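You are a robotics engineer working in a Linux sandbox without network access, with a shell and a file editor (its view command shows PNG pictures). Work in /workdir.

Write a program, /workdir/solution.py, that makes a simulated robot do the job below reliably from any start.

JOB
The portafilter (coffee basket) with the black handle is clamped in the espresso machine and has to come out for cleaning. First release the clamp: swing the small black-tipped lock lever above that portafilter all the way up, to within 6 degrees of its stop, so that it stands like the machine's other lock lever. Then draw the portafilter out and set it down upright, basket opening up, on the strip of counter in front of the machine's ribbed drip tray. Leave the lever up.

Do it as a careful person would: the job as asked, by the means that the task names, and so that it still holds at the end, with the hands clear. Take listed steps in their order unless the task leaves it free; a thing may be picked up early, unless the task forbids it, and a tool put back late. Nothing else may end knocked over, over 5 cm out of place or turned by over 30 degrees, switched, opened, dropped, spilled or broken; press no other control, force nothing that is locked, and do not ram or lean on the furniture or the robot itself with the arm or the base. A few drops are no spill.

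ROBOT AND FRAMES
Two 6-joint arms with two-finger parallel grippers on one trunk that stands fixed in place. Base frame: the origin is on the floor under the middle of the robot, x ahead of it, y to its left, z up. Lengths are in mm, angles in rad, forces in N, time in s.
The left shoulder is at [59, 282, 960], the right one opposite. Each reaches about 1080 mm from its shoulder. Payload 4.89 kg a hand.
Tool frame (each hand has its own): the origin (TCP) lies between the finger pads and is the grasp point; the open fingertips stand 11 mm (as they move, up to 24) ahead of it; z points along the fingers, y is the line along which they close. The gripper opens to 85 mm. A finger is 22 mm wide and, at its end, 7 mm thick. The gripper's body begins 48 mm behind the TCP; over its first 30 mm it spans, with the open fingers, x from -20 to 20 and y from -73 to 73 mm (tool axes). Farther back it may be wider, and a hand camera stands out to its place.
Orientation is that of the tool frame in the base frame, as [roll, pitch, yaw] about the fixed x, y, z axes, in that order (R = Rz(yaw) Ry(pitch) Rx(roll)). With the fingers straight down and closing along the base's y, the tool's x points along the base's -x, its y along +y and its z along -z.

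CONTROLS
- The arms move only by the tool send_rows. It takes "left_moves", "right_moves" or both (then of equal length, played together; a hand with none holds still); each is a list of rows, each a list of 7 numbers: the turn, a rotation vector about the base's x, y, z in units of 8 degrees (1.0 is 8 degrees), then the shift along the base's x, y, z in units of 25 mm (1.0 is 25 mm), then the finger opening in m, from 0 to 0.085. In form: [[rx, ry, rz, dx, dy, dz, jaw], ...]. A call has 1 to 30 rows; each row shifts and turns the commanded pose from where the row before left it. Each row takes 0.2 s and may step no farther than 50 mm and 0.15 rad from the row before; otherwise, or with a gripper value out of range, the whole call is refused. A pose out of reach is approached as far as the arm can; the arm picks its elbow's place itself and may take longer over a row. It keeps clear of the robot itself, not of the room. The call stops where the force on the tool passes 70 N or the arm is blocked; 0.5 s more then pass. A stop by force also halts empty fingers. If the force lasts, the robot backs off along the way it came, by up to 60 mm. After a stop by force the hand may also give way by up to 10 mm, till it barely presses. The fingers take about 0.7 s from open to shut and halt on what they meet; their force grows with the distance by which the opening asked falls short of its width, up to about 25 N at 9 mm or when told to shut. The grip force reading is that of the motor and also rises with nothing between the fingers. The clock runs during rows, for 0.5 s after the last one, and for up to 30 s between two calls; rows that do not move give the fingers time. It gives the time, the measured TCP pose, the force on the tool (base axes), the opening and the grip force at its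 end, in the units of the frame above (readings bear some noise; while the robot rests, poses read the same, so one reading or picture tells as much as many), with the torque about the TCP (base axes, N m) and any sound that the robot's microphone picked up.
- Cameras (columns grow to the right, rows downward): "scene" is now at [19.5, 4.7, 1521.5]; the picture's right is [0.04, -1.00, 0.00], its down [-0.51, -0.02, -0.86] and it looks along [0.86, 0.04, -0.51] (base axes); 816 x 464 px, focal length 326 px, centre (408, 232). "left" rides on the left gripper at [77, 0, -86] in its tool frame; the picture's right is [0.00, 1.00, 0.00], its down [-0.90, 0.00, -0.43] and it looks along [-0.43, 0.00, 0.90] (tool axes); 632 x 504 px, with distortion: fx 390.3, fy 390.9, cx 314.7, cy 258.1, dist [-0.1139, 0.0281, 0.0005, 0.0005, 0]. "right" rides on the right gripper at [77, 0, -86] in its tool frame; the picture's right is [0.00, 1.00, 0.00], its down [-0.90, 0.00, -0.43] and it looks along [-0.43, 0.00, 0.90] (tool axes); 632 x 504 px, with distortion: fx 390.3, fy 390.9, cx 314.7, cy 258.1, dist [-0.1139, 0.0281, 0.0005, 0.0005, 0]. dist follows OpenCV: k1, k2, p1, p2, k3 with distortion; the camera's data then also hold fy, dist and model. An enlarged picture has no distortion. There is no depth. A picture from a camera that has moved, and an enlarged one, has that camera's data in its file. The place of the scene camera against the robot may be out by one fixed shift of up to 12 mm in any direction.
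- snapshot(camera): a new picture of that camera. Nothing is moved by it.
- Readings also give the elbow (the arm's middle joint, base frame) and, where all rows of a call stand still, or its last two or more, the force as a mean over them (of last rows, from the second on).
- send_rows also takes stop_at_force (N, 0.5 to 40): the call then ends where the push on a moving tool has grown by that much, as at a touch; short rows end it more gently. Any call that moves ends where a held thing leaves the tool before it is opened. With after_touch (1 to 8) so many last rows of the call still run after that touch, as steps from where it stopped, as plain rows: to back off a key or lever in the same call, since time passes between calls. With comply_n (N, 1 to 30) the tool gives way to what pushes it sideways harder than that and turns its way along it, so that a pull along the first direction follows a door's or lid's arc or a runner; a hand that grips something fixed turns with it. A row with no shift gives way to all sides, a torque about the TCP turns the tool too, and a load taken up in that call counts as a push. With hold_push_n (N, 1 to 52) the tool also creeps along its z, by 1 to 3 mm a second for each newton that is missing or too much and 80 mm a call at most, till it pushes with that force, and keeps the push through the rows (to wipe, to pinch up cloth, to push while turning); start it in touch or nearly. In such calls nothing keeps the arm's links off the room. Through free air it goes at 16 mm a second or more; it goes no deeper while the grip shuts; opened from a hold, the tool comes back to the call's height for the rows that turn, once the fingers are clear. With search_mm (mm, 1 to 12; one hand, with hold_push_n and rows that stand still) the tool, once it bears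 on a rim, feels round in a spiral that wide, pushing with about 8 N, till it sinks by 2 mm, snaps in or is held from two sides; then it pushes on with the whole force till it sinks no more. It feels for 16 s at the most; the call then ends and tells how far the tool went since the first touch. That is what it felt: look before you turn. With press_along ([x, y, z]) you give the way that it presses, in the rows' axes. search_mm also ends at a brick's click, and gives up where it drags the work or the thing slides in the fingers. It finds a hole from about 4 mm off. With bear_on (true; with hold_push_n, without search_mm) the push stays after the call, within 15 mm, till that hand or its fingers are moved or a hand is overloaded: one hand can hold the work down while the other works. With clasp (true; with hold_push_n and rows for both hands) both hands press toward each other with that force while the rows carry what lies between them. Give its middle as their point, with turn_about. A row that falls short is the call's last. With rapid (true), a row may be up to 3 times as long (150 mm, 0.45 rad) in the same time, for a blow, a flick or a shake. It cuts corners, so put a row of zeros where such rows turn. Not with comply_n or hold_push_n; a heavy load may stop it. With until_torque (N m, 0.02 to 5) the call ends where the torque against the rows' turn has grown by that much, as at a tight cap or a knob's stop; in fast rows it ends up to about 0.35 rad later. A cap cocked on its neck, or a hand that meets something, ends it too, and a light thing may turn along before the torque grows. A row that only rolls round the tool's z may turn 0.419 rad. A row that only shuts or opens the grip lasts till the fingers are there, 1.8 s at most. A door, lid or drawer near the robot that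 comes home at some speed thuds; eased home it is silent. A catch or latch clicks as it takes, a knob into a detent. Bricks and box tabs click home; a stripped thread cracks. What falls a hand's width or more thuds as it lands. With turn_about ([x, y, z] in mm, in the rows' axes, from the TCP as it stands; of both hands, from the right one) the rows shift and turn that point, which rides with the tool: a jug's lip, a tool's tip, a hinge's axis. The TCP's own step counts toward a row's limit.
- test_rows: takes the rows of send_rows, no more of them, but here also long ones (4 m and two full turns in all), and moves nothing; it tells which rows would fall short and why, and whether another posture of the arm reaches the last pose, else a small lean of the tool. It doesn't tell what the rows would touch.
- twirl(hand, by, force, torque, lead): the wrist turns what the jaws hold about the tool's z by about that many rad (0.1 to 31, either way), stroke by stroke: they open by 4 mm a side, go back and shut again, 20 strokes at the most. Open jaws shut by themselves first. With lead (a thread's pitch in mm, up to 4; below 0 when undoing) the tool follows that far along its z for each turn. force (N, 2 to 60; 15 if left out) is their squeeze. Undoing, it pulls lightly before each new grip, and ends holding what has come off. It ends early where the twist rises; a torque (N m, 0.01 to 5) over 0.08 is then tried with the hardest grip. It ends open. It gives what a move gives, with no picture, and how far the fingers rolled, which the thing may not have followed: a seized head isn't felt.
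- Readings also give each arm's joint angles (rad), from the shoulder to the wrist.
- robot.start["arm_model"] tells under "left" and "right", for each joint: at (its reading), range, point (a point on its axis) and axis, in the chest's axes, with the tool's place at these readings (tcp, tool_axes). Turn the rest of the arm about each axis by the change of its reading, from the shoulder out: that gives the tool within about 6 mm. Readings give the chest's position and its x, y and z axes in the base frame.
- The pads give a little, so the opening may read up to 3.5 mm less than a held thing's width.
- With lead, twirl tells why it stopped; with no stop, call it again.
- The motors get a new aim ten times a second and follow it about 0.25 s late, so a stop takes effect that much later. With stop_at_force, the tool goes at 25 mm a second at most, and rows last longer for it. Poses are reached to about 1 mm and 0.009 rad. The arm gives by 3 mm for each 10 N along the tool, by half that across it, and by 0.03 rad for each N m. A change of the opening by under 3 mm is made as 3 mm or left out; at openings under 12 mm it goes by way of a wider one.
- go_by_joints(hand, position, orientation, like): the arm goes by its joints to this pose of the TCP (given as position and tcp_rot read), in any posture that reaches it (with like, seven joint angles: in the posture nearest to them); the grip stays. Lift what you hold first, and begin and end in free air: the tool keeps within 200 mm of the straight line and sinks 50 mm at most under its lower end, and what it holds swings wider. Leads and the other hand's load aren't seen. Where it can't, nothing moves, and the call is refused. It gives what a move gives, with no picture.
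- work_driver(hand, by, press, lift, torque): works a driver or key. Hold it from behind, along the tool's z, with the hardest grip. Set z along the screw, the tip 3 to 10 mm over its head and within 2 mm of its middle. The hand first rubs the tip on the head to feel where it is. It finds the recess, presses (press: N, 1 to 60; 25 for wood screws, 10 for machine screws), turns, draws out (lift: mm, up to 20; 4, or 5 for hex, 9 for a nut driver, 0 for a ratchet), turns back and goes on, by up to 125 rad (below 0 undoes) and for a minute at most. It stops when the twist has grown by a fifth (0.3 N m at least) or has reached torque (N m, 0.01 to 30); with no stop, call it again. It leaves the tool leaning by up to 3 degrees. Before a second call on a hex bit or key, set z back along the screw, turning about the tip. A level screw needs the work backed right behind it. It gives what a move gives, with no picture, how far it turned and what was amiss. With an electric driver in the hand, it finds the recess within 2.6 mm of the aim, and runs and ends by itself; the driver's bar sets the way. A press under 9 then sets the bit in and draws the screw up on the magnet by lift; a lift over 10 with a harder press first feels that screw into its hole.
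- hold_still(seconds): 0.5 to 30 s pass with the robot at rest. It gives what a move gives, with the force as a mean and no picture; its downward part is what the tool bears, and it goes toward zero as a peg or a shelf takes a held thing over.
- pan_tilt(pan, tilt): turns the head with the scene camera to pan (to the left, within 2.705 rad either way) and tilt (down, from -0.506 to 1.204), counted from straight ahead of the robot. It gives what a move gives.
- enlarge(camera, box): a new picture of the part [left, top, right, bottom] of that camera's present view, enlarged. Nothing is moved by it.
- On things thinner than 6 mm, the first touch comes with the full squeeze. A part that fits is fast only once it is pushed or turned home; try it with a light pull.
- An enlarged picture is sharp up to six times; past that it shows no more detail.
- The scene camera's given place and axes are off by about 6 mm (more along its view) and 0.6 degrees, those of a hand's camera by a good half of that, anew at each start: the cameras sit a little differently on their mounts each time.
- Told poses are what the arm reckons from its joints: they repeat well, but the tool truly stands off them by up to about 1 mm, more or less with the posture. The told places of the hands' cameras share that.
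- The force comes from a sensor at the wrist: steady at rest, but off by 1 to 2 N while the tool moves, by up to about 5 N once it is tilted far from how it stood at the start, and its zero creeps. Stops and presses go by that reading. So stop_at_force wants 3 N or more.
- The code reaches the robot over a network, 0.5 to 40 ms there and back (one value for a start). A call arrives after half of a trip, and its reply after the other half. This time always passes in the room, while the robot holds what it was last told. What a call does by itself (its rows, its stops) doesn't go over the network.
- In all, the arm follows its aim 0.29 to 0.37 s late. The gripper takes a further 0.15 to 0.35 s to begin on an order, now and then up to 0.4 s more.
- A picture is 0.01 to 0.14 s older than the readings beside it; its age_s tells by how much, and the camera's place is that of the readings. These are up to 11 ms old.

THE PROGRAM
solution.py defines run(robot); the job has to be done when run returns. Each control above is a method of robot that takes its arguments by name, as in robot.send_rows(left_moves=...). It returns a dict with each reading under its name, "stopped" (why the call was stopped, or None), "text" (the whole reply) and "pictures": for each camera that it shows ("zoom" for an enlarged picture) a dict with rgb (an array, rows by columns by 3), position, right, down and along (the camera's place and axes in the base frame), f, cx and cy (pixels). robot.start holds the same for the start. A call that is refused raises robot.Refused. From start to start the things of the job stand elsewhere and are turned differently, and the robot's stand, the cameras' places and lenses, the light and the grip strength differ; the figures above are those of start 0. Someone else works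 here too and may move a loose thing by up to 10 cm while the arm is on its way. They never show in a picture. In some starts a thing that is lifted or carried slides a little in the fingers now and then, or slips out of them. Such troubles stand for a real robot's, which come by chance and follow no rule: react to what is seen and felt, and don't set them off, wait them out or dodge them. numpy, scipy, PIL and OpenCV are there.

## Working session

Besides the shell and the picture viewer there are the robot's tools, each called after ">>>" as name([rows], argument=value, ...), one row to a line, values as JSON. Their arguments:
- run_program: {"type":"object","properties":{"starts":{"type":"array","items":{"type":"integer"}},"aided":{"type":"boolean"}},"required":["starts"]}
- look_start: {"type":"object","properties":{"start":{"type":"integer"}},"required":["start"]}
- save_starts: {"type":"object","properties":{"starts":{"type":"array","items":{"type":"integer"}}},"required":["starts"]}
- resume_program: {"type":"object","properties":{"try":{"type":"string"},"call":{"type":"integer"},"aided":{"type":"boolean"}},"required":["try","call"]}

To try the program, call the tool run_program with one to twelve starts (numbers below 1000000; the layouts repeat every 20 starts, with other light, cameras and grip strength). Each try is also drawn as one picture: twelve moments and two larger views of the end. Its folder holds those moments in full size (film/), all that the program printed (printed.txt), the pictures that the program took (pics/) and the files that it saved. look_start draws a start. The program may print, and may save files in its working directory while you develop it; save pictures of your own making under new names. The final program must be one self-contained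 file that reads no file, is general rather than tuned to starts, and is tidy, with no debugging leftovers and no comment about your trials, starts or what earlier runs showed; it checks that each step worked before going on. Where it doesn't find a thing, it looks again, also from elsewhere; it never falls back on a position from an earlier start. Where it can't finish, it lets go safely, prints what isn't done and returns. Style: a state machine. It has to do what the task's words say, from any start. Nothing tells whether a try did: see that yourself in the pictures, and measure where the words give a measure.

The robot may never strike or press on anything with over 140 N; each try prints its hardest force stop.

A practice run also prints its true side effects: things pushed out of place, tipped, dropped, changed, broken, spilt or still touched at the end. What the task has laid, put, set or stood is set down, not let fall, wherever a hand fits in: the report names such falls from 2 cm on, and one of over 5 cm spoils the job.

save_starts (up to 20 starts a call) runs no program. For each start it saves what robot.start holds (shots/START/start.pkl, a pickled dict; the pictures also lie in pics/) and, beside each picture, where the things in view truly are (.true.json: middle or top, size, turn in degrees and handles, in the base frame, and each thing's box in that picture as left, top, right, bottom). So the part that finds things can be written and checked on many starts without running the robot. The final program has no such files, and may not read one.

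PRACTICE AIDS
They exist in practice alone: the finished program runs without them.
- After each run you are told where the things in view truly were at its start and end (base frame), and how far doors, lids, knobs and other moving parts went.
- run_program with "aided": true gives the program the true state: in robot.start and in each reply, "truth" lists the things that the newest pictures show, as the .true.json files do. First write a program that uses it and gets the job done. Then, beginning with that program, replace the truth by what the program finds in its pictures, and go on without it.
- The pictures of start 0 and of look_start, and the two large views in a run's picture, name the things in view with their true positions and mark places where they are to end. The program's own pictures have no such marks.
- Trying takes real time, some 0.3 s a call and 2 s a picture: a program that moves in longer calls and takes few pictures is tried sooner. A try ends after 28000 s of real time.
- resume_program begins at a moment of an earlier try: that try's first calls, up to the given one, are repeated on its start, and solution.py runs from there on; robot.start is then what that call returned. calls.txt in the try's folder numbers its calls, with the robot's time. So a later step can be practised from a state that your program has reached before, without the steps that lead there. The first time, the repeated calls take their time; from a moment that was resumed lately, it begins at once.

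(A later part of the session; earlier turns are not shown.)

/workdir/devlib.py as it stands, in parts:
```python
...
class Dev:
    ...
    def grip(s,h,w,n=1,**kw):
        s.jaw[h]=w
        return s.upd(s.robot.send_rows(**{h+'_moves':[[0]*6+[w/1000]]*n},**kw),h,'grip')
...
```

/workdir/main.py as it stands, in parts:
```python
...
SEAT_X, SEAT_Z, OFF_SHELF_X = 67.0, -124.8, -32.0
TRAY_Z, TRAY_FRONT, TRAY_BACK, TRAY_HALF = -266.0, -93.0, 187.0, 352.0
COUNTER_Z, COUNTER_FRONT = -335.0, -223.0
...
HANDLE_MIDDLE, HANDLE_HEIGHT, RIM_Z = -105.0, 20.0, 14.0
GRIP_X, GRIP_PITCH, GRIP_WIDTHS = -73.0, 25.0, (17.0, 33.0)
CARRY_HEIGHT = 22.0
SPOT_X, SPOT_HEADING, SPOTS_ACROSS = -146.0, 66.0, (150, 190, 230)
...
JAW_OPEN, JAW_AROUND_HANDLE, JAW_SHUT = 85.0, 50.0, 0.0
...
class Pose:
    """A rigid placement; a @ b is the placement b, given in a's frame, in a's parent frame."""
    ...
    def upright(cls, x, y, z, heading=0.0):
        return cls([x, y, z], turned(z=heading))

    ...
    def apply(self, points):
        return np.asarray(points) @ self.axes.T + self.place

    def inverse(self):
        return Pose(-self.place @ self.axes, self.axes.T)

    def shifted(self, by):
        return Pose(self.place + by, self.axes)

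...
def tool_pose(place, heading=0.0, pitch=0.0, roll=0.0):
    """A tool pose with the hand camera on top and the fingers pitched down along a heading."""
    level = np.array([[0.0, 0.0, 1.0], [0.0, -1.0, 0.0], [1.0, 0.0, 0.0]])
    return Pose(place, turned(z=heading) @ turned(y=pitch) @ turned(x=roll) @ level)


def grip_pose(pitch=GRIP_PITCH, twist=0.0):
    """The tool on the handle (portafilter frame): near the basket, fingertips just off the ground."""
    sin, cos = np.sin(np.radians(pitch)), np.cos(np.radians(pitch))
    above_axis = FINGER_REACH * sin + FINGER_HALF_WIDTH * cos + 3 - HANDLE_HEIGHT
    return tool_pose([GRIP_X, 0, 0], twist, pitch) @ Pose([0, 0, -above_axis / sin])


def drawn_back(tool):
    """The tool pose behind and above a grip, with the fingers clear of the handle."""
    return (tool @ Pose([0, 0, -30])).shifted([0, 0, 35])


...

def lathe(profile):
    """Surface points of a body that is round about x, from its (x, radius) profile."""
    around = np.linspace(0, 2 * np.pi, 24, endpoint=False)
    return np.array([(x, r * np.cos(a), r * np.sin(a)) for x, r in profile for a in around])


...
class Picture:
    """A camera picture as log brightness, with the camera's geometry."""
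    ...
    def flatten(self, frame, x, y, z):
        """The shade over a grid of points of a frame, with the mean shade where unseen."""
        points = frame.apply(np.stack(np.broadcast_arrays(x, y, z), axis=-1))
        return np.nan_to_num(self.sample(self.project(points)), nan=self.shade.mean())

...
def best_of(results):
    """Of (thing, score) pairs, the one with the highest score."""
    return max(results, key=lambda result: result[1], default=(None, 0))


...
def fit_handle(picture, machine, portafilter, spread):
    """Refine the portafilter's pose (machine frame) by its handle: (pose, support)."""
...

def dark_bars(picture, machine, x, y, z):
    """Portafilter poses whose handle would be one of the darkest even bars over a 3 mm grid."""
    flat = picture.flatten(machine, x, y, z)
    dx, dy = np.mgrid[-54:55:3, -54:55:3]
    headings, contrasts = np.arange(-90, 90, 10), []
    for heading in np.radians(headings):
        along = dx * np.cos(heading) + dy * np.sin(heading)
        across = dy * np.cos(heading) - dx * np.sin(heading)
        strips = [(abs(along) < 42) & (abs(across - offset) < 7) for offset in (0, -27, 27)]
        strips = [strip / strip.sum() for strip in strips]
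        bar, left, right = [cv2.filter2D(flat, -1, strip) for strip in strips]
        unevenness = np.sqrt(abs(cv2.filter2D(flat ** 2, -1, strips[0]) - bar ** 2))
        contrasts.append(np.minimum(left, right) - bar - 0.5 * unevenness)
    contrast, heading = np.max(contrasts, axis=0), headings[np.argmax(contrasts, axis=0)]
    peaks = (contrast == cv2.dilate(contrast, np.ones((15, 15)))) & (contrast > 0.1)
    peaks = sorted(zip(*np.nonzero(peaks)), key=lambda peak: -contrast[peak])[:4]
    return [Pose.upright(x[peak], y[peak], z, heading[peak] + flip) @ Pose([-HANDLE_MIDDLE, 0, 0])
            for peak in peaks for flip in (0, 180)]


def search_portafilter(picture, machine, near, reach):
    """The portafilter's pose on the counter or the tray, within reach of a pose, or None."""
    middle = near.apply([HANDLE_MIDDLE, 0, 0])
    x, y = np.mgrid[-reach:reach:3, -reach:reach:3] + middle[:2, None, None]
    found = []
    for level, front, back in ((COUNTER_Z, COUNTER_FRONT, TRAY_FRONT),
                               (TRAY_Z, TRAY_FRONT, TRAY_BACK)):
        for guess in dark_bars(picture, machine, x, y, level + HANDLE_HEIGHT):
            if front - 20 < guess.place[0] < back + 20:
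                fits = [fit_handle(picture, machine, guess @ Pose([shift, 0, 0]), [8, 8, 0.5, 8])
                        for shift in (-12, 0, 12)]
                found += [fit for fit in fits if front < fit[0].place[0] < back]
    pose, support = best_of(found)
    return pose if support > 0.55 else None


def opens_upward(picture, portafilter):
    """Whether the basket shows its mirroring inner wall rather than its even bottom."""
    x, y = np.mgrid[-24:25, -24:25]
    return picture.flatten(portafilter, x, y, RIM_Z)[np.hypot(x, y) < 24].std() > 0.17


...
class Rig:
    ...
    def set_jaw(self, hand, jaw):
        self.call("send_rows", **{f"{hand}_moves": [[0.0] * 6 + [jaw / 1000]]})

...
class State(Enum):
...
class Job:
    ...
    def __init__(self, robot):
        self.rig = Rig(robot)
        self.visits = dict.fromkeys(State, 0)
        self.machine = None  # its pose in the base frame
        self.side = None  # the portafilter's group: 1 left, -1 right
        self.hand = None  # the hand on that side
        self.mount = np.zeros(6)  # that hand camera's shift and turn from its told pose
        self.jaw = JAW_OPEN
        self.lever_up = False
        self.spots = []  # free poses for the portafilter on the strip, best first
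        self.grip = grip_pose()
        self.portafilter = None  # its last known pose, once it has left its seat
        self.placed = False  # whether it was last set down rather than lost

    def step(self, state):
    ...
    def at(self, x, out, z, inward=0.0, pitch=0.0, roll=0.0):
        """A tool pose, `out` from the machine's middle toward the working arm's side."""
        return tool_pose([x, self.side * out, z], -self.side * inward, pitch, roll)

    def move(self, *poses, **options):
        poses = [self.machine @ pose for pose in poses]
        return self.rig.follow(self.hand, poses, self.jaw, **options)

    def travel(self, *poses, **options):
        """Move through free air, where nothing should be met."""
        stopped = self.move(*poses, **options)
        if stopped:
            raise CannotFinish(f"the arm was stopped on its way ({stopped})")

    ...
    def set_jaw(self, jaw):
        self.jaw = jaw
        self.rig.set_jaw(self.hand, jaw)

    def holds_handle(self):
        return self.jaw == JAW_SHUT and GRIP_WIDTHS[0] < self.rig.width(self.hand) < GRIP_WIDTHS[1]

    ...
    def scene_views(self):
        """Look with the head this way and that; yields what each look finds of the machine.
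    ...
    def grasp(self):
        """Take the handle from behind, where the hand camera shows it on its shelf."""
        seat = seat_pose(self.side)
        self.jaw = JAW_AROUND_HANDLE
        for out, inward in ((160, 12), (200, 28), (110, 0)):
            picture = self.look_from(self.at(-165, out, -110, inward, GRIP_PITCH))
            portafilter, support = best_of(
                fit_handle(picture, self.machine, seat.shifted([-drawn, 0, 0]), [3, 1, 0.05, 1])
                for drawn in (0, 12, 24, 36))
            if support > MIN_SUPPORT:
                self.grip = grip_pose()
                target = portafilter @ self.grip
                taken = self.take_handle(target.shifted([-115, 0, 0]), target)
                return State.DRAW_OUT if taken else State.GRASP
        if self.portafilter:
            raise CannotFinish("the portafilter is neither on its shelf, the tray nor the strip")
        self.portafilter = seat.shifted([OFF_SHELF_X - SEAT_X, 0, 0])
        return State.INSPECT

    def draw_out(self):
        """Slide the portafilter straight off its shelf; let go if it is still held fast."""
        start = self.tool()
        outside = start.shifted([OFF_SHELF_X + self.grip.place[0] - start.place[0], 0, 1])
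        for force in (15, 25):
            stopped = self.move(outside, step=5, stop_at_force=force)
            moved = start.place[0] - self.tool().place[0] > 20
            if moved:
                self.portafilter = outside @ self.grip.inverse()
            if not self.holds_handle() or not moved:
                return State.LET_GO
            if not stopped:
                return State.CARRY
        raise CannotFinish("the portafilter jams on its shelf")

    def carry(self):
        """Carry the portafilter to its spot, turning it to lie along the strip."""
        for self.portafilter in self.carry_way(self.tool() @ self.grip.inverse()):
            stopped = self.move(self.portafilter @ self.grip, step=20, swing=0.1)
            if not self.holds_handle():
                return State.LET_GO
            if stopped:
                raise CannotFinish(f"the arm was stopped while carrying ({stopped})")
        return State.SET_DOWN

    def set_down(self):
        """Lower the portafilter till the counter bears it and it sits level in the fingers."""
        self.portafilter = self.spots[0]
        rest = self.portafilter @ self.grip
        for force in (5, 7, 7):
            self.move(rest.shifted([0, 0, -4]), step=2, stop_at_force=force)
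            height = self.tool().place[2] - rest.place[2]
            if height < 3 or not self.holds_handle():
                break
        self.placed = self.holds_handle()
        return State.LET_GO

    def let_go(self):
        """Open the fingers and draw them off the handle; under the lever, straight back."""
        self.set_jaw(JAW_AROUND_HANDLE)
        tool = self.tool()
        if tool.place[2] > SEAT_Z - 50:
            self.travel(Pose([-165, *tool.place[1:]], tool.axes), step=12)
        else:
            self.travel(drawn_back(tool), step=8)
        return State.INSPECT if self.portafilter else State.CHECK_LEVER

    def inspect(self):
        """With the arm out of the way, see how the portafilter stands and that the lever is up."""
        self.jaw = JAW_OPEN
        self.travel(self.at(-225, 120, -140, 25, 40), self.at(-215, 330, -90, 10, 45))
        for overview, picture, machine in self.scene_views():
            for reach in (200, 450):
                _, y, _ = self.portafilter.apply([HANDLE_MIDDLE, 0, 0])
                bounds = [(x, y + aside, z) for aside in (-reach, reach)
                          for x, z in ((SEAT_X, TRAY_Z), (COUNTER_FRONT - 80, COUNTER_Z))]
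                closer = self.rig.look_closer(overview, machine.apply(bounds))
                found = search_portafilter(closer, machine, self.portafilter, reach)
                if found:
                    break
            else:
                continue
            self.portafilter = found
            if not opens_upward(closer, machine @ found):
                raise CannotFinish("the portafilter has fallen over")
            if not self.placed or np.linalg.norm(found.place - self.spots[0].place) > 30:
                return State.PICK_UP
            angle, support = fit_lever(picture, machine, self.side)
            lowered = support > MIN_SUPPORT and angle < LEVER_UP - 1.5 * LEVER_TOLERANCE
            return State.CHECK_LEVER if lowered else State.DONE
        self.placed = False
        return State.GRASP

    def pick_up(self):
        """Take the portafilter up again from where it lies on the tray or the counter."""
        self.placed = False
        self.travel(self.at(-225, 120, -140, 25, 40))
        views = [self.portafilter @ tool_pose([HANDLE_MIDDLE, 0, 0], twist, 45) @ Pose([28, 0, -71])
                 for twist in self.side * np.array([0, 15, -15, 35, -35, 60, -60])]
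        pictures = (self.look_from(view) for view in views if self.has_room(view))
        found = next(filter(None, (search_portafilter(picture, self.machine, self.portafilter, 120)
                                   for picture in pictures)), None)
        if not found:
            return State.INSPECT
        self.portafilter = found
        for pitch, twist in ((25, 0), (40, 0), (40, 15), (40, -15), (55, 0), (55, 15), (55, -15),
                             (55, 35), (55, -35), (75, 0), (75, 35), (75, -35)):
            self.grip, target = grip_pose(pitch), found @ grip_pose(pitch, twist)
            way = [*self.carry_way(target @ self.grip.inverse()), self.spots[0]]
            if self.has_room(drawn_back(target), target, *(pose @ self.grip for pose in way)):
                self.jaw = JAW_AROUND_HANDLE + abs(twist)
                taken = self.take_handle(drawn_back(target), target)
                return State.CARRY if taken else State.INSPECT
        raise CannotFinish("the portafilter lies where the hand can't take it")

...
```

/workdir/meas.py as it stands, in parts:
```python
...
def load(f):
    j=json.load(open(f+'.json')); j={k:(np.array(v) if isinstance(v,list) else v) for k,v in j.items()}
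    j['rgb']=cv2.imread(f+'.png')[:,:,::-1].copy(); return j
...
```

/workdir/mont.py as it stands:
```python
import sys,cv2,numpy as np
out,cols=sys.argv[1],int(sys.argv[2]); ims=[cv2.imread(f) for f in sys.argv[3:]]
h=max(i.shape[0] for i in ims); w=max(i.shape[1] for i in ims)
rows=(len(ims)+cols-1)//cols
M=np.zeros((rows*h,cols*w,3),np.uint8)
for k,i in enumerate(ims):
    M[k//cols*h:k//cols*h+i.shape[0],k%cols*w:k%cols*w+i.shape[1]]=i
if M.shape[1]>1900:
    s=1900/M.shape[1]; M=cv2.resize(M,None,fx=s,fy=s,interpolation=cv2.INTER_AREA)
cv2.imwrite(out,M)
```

```bash
cd /workdir && cut -c1-230 runs/016_start70/log.txt | sed -n '/^CARRY/,$p'; cut -c1-230 runs/016_start91/log.txt | sed -n '/^SET_DOWN/,$p'; ls runs/016_start86/pics | grep png | tr '\n' ' '
```

```text
CARRY
   25 send_rows 55.8 [-110.29 -125.05 -219.38] F [2.6, -0.6, -2.7] M [0.03, 0.15, 0.15] w 25.1 g 25.5   
   26 send_rows 57.9 [-207.52  -95.92 -220.58] F [1.3, -0.3, -2.2] M [0.04, 0.09, 0.24] w 24.7 g 25.5   
   27 send_rows 59.4 [-199.77  -74.44 -289.78] F [0.7, -0.4, -1.8] M [0.03, 0.07, 0.19] w 24.7 g 26.0   
   28 send_rows 61.7 [-178.5    77.41 -289.48] F [0.3, -1.2, -0.7] M [0.14, -0.05, 0.07] w 24.3 g 25.9   
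SET_DOWN
   29 send_rows 64.8 [-178.4    77.21 -307.88] F [0.9, -0.3, 0.2] M [0.16, 0.07, 0.15] w 24.3 g 25.5 stopped in row 13 (right hand): the force on the tool changed by as much as was asked; the commanded pose now   
   30 send_rows 66.1 [-178.4    77.11 -307.88] F [1.0, 0.3, -0.1] M [0.11, 0.02, 0.11] w 24.3 g 26.0 stopped in row 4 (right hand): the force on the tool changed by as much as was asked; the commanded pose now l  
   31 send_rows 67.3 [-178.8    77.11 -307.88] F [0.3, -0.1, 0.7] M [0.17, 0.09, 0.16] w 24.7 g 25.5 stopped in row 4 (right hand): the force on the tool changed by as much as was asked; the commanded pose now l  
LET_GO
   32 send_rows 69.6 [-178.     77.01 -308.58] F [0.0, -0.8, -0.6] M [0.17, -0.06, 0.14] w 50.2 g 0.0   
   33 send_rows 71.7 [-189.46   53.04 -260.98] F [0.1, -0.1, -1.1] M [0.2, -0.09, 0.08] w 50.2 g 0.0   
INSPECT
   34 send_rows 76.0 [-214.78 -328.9   -90.38] F [1.0, 0.1, -2.1] M [0.04, -0.06, 0.06] w 85.1 g 0.1   
   35 pan_tilt 77.1 [-214.68 -329.3   -90.38] F [1.3, 0.5, -1.9] M [-0.01, -0.02, 0.04] w 85.1 g 0.1   
      search_panel (Pose([ 620.8    97.68 1315.8 ],2.0), 0.8923768997192383) 1.2s
      fit_panel (Pose([ 617.86   98.78 1315.62],0.9), np.float64(0.945)) 0.0s
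        best search_portafilter [(Pose([-140.09  155.37 -314.95],65.0), 0.94)]
      search_portafilter Pose([-140.09  155.37 -314.95],65.0) 0.2s
      opens_upward True 0.0s
      fit_lever (np.float64(-12.736446179705176), np.float64(0.5)) 0.0s
CHECK_LEVER
   39 send_rows 81.2 [-190.45 -150.66   24.82] F [2.1, -2.1, -2.5] M [0.04, -0.35, 0.43] w 85.1 g 0.0   
      fit_lever (np.float64(24.06658071574449), np.float64(0.9696969696969697)) 0.0s
INSPECT
   41 send_rows 85.3 [-214.08 -328.8   -89.18] F [0.9, 0.4, -2.2] M [0.0, -0.08, 0.05] w 85.1 g 0.1   
   42 pan_tilt 86.3 [-213.88 -329.31  -89.08] F [1.1, 0.0, -2.3] M [0.03, -0.07, 0.09] w 85.1 g 0.1   
      search_panel (Pose([ 620.8    97.68 1315.8 ],2.0), 0.8927745819091797) 1.1s
      fit_panel (Pose([ 617.77   99.27 1315.65],0.8), np.float64(0.9525)) 0.0s
        best search_portafilter [(Pose([-140.41  154.53 -314.95],65.1), 0.92)]
      search_portafilter Pose([-140.41  154.53 -314.95],65.1) 0.2s
      opens_upward True 0.0s
      fit_lever (np.float64(-18.470784260686088), np.float64(0.45)) 0.0s
DONE
SET_DOWN
   29 send_rows 63.7 [-178.24   76.62 -312.96] F [1.0, 0.4, 2.5] M [0.19, -0.01, 0.09] w 24.7 g 38.3   
LET_GO
   30 send_rows 66.4 [-178.44   76.22 -313.76] F [1.3, 0.6, -0.3] M [0.05, 0.08, 0.12] w 50.2 g 0.1   
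   31 send_rows 68.4 [-189.62   51.25 -269.16] F [1.7, 1.0, -2.1] M [0.19, 0.03, 0.12] w 50.2 g 0.0   
INSPECT
   32 send_rows 72.7 [-215.32 -329.27  -89.26] F [-0.5, 1.3, -1.5] M [-0.13, -0.17, -0.16] w 85.1 g 0.0   
   33 pan_tilt 73.8 [-215.22 -329.07  -89.26] F [-0.8, 1.3, -1.5] M [-0.12, -0.18, -0.16] w 85.1 g 0.1   
      search_panel (Pose([ 701.9   106.95 1320.  ],0.7), 0.8928612470626831) 1.4s
      fit_panel (Pose([ 703.91  106.55 1318.63],0.7), np.float64(0.9693877551020408)) 0.0s
        best search_portafilter [(Pose([-136.07  162.66 -314.97],65.8), 0.94), (Pose([-222.57  -32.7  -315.  ],-113.5), 0.74), (Pose([-163.4    15.7  -315.01],-86.0), 0.43)]
      search_portafilter Pose([-136.07  162.66 -314.97],65.8) 0.3s
      opens_upward True 0.0s
      fit_lever (np.float64(24.48080557951289), np.float64(0.6875)) 0.0s
DONE
000_left.png 000_right.png 000_scene.png 005_scene.png 006_zoom.png 010_right.png 012_right.png 015_right.png 023_right.png 026_right.png 045_scene.png 046_zoom.png 047_zoom.png 048_zoom.png 050_scene.png 051_zoom.png 052_zoom.png 053_zoom.png 055_scene.png 056_zoom.png 057_zoom.png 058_zoom.png 060_scene.png 062_scene.png 064_right.png 067_right.png 069_right.png 
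```

```bash
cd /workdir && python mont.py v/m86.png 2 runs/016_start86/pics/047_zoom.png runs/016_start86/pics/048_zoom.png $(ls runs/016_start70/pics/*zoom.png | sed -n 3p) $(ls runs/016_start91/pics/*zoom.png | sed -n 3p)
```

```text
(no output)
```

View /workdir/v/m86.png

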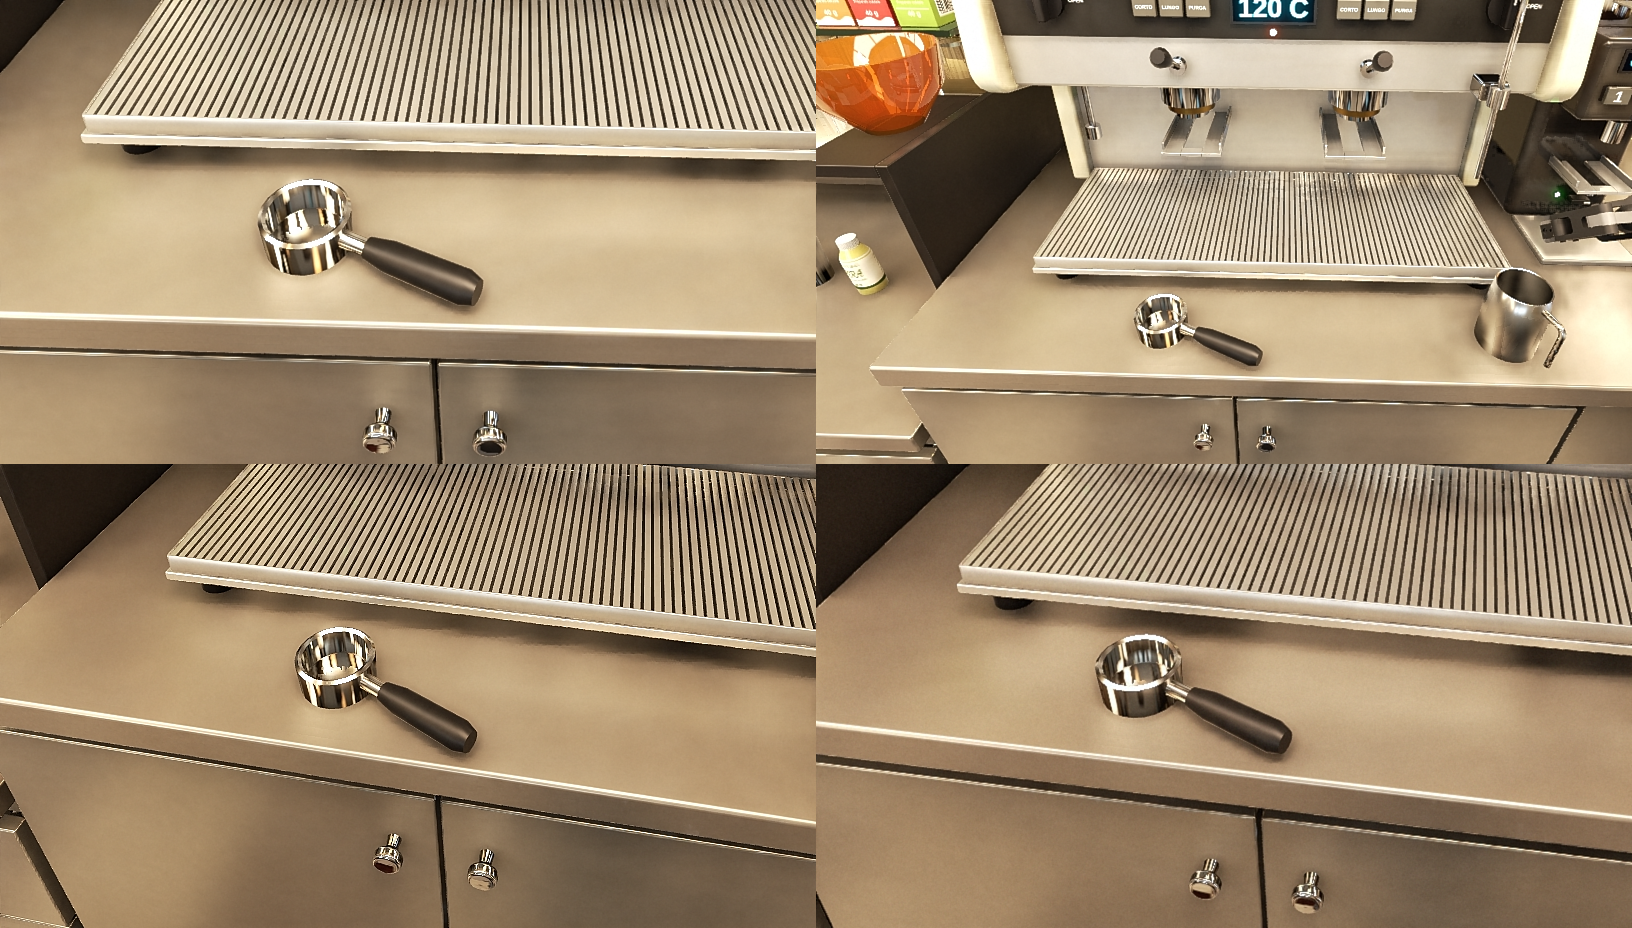

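```bash
cd /workdir && cat > t8.py <<'EOF'
import pickle, main as M, numpy as np, cv2
from main import *
np.set_printoptions(precision=2,suppress=True)
Pose.__repr__=lambda s:f'Pose({s.place},{s.heading:.1f})'
D=pickle.load(open('runs/016_start86/data.pkl','rb'))
Z=[d for d in D if d['state']=='INSPECT']
pic=Picture(Z[2]['pic']); m=Pose.upright(620.91,13.12,1319.81,-0.2)
near=Pose.upright(-146,150,-315,66); middle=near.apply([-105,0,0]); reach=200
x,y=np.mgrid[-reach:reach:3,-reach:reach:3]+middle[:2,None,None]
flat=pic.flatten(m,x,y,-315.)
print(dark_bars(pic,m,x,y,-315.))
print(fit_handle(pic,m,near,[8,8,.5,8]))
cv2.imwrite('v/flat.png',cv2.resize(cv2.normalize(flat,None,0,255,cv2.NORM_MINMAX).astype(np.uint8),None,fx=4,fy=4))
EOF
python t8.py
```

```text
[Pose([ -67.71  148.08 -315.  ],-90.0), Pose([ -67.71  358.08 -315.  ],90.0), Pose([ -70.71 -160.92 -315.  ],-90.0), Pose([ -70.71   49.08 -315.  ],90.0), Pose([ -70.71 -217.92 -315.  ],-90.0), Pose([ -70.71   -7.92 -315.  ],90.0), Pose([ -67.71  -25.92 -315.  ],-90.0), Pose([ -67.71  184.08 -315.  ],90.0)]
(Pose([-142.59  152.82 -315.01],65.7), np.float64(0.9342105263157895))
```

View /workdir/v/flat.png

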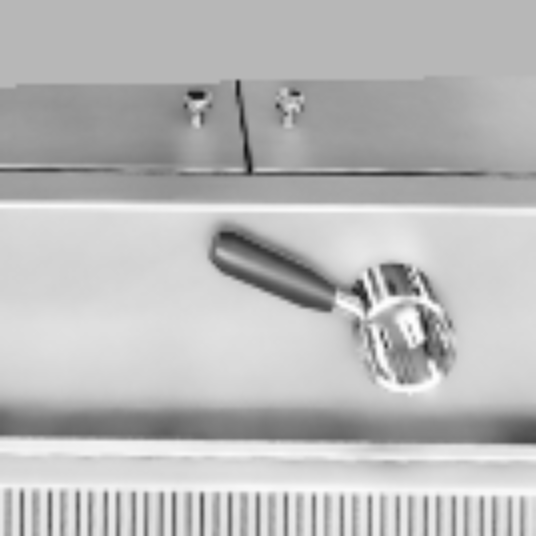

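```bash
cd /workdir && cp main.py main_v2.py && cat > ed1.py <<'EOF'
s=open('main.py').read()
def rep(a,b):
    global s
    assert s.count(a)==1,(s.count(a),a)
    s=s.replace(a,b)
def between(a,b,new):
    global s
    i=s.index(a); j=s.index(b,i)
    s=s[:i]+new+s[j:]
rep('''GRIP_X, GRIP_PITCH, GRIP_WIDTHS = -73.0, 25.0, (17.0, 33.0)
''','''GRIP_PITCH, GRIP_WIDTHS = 25, (17.0, 33.0)
GRIP_POINTS = {  # by the fingers' pitch: their tips clear the ground, the palm clears the handle
    25: (-99.0, 0, 3.0), 42: (-86.0, 0, 7.0), 55: (-84.0, 0, 9.0)}
''')
between('def grip_pose(','def drawn_back','''def grip_pose(pitch=GRIP_PITCH, twist=0.0):
    """The tool's pose on the handle (portafilter frame)."""
    return tool_pose(GRIP_POINTS[pitch], twist, pitch)


''')
between('def dark_bars(','def opens_upward','''def dark_bars(picture, machine, x, y, z):
    """Portafilter poses whose handle would be one of the darkest short bars over a 3 mm grid."""
    flat = picture.flatten(machine, x, y, z)
    dx, dy = np.mgrid[-81:82:3, -81:82:3]
    headings, contrasts = np.arange(-90, 90, 10), []
    for heading in np.radians(headings):
        along = abs(dx * np.cos(heading) + dy * np.sin(heading))
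        across = dy * np.cos(heading) - dx * np.sin(heading)
        patches = [(along < 42) & (abs(across - offset) < 8) for offset in (0, -28, 28)]
        patches.append((abs(along - 70) < 9) & (abs(across) < 12))
        bar, *around = [cv2.filter2D(flat, -1, patch / patch.sum()) for patch in patches]
        contrasts.append((np.min(around, axis=0) + np.mean(around, axis=0)) / 2 - bar)
    contrast, heading = np.max(contrasts, axis=0), headings[np.argmax(contrasts, axis=0)]
    peaks = (contrast == cv2.dilate(contrast, np.ones((15, 15)))) & (contrast > 0.1)
    peaks = sorted(zip(*np.nonzero(peaks)), key=lambda peak: -contrast[peak])
    return [Pose.upright(x[peak], y[peak], z, heading[peak] + flip) @ Pose([-HANDLE_MIDDLE, 0, 0])
            for peak in peaks for flip in (0, 180)]


def search_portafilter(picture, machine, near, reach):
    """The portafilter's pose on the counter or the tray, within reach of a pose, or None."""
    middle = near.apply([HANDLE_MIDDLE, 0, 0])
    x, y = np.mgrid[-reach:reach:3, -reach:reach:3] + middle[:2, None, None]
    found = []
    for level, front, back in ((COUNTER_Z, COUNTER_FRONT, TRAY_FRONT - 20),
                               (TRAY_Z, TRAY_FRONT, TRAY_BACK)):
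        guesses = [guess for guess in dark_bars(picture, machine, x, y, level + HANDLE_HEIGHT)
                   if front - 20 < guess.place[0] < back + 20]
        fits = [fit_handle(picture, machine, guess @ Pose([shift, 0, 0]), [8, 8, 0.5, 8])
                for guess in guesses[:8] for shift in (-12, 0, 12)]
        found += [fit for fit in fits if front < fit[0].place[0] < back]
    pose, support = best_of(found)
    return pose if support > 0.6 else None


''')
rep('''        self.travel(self.at(-225, 120, -140, 25, 40), self.at(-215, 330, -90, 10, 45))
        for overview, picture, machine in self.scene_views():''','''        self.travel(self.standby(), self.at(-215, 330, -90, 10, 45))
        for overview, _, machine in self.scene_views():''')
between('''            if not self.placed or np.linalg.norm(found''','''        self.placed = False
        return State.GRASP''','''            return State.DONE if self.placed and is_on_strip(found) else State.PICK_UP
''')
rep('''        self.travel(self.at(-225, 120, -140, 25, 40))
''','''        self.travel(self.standby())
''')
rep('''    def move(self, *poses''','''    def standby(self):
        """A tool pose in free air in front of the group, from which every step can begin."""
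        return self.at(-225, 120, -140, 25, 40)

    def move(self, *poses''')
rep('''def lathe(''','''def is_on_strip(portafilter):
    """Whether the basket and the neck are over the counter in front of the tray."""
    x, y, z = portafilter.apply([(0, 0, 0), (-60, 0, 0)]).T
    return np.all((x > COUNTER_FRONT + 25) & (abs(y) < TRAY_HALF) & (z < TRAY_Z))


def lathe(''')
between('''    def draw_out(''','''    def carry(self)''','''    def draw_out(self):
        """Slide the portafilter straight off its shelf; let go if it is still held fast."""
        start = self.tool()
        outside = start.shifted([OFF_SHELF_X + self.grip.place[0] - start.place[0], 0, 0])
        for lift, force in ((1, 15), (3.5, 15), (3.5, 22)):
            raised = outside.shifted([0, 0, lift])
            stopped = self.move(Pose([self.tool().place[0], *raised.place[1:]], raised.axes),
                                raised, step=5, stop_at_force=force)
            if start.place[0] - self.tool().place[0] > 20:
                self.portafilter = self.tool() @ self.grip.inverse()
            if not self.holds_handle():
                break
            if not stopped:
                return State.CARRY
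        return State.LET_GO

''')
between('''    def set_down(''','''    def inspect(''','''    def set_down(self):
        """Lower the portafilter till the counter bears it and it sits level in the fingers."""
        self.portafilter = self.spots[0]
        rest = self.portafilter @ self.grip
        for force in (5, 9, 14):
            self.move(rest.shifted([0, 0, -4]), step=2, stop_at_force=force)
            height = self.tool().place[2] - rest.place[2]
            if height < 5 or not self.holds_handle():
                break
        if self.holds_handle() and height > 18 and len(self.spots) > 1:
            self.spots.pop(0)
            return State.CARRY
        self.placed = self.holds_handle()
        return State.LET_GO

    def let_go(self):
        """Open the fingers and draw them off the handle; under the lever, straight back."""
        self.set_jaw(JAW_AROUND_HANDLE)
        tool = self.tool()
        if tool.place[2] > SEAT_Z - 50:
            self.travel(Pose([-165, *tool.place[1:]], tool.axes), step=12)
        else:
            self.travel(tool @ Pose([0, 0, -10]), drawn_back(tool), step=8)
        self.travel(self.standby())
        return State.CHECK_LEVER

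''')
between('''        for pitch, twist in ((25, 0)''','''            self.grip, target''','''        for pitch, twist in ((25, 0), (42, 0), (42, 15), (42, -15), (55, 0), (55, 15), (55, -15),
                             (55, 35), (55, -35)):
''')
rep("target.shifted([-115, 0, 0])","target.shifted([-100, 0, 0])")
open('main.py','w').write(s)
EOF
python ed1.py && python t8.py | cut -c1-400 && cat main.py devtail.py > solution.py
```

```text
[Pose([-141.21  143.01 -315.  ],60.0), Pose([-246.21  -38.85 -315.  ],-120.0), Pose([ -34.8   342.75 -315.  ],70.0), Pose([-106.62  145.41 -315.  ],-110.0), Pose([-154.47   14.67 -315.  ],-80.0), Pose([-190.94  221.48 -315.  ],100.0), Pose([ -37.8    69.75 -315.  ],70.0), Pose([-109.62 -127.59 -315.  ],-110.0), Pose([ -40.8   -23.25 -315.  ],70.0), Pose([-112.62 -220.59 -315.  ],-110.0), Pose([ -3
(Pose([-142.59  152.82 -315.01],65.7), np.float64(0.9342105263157895))
```

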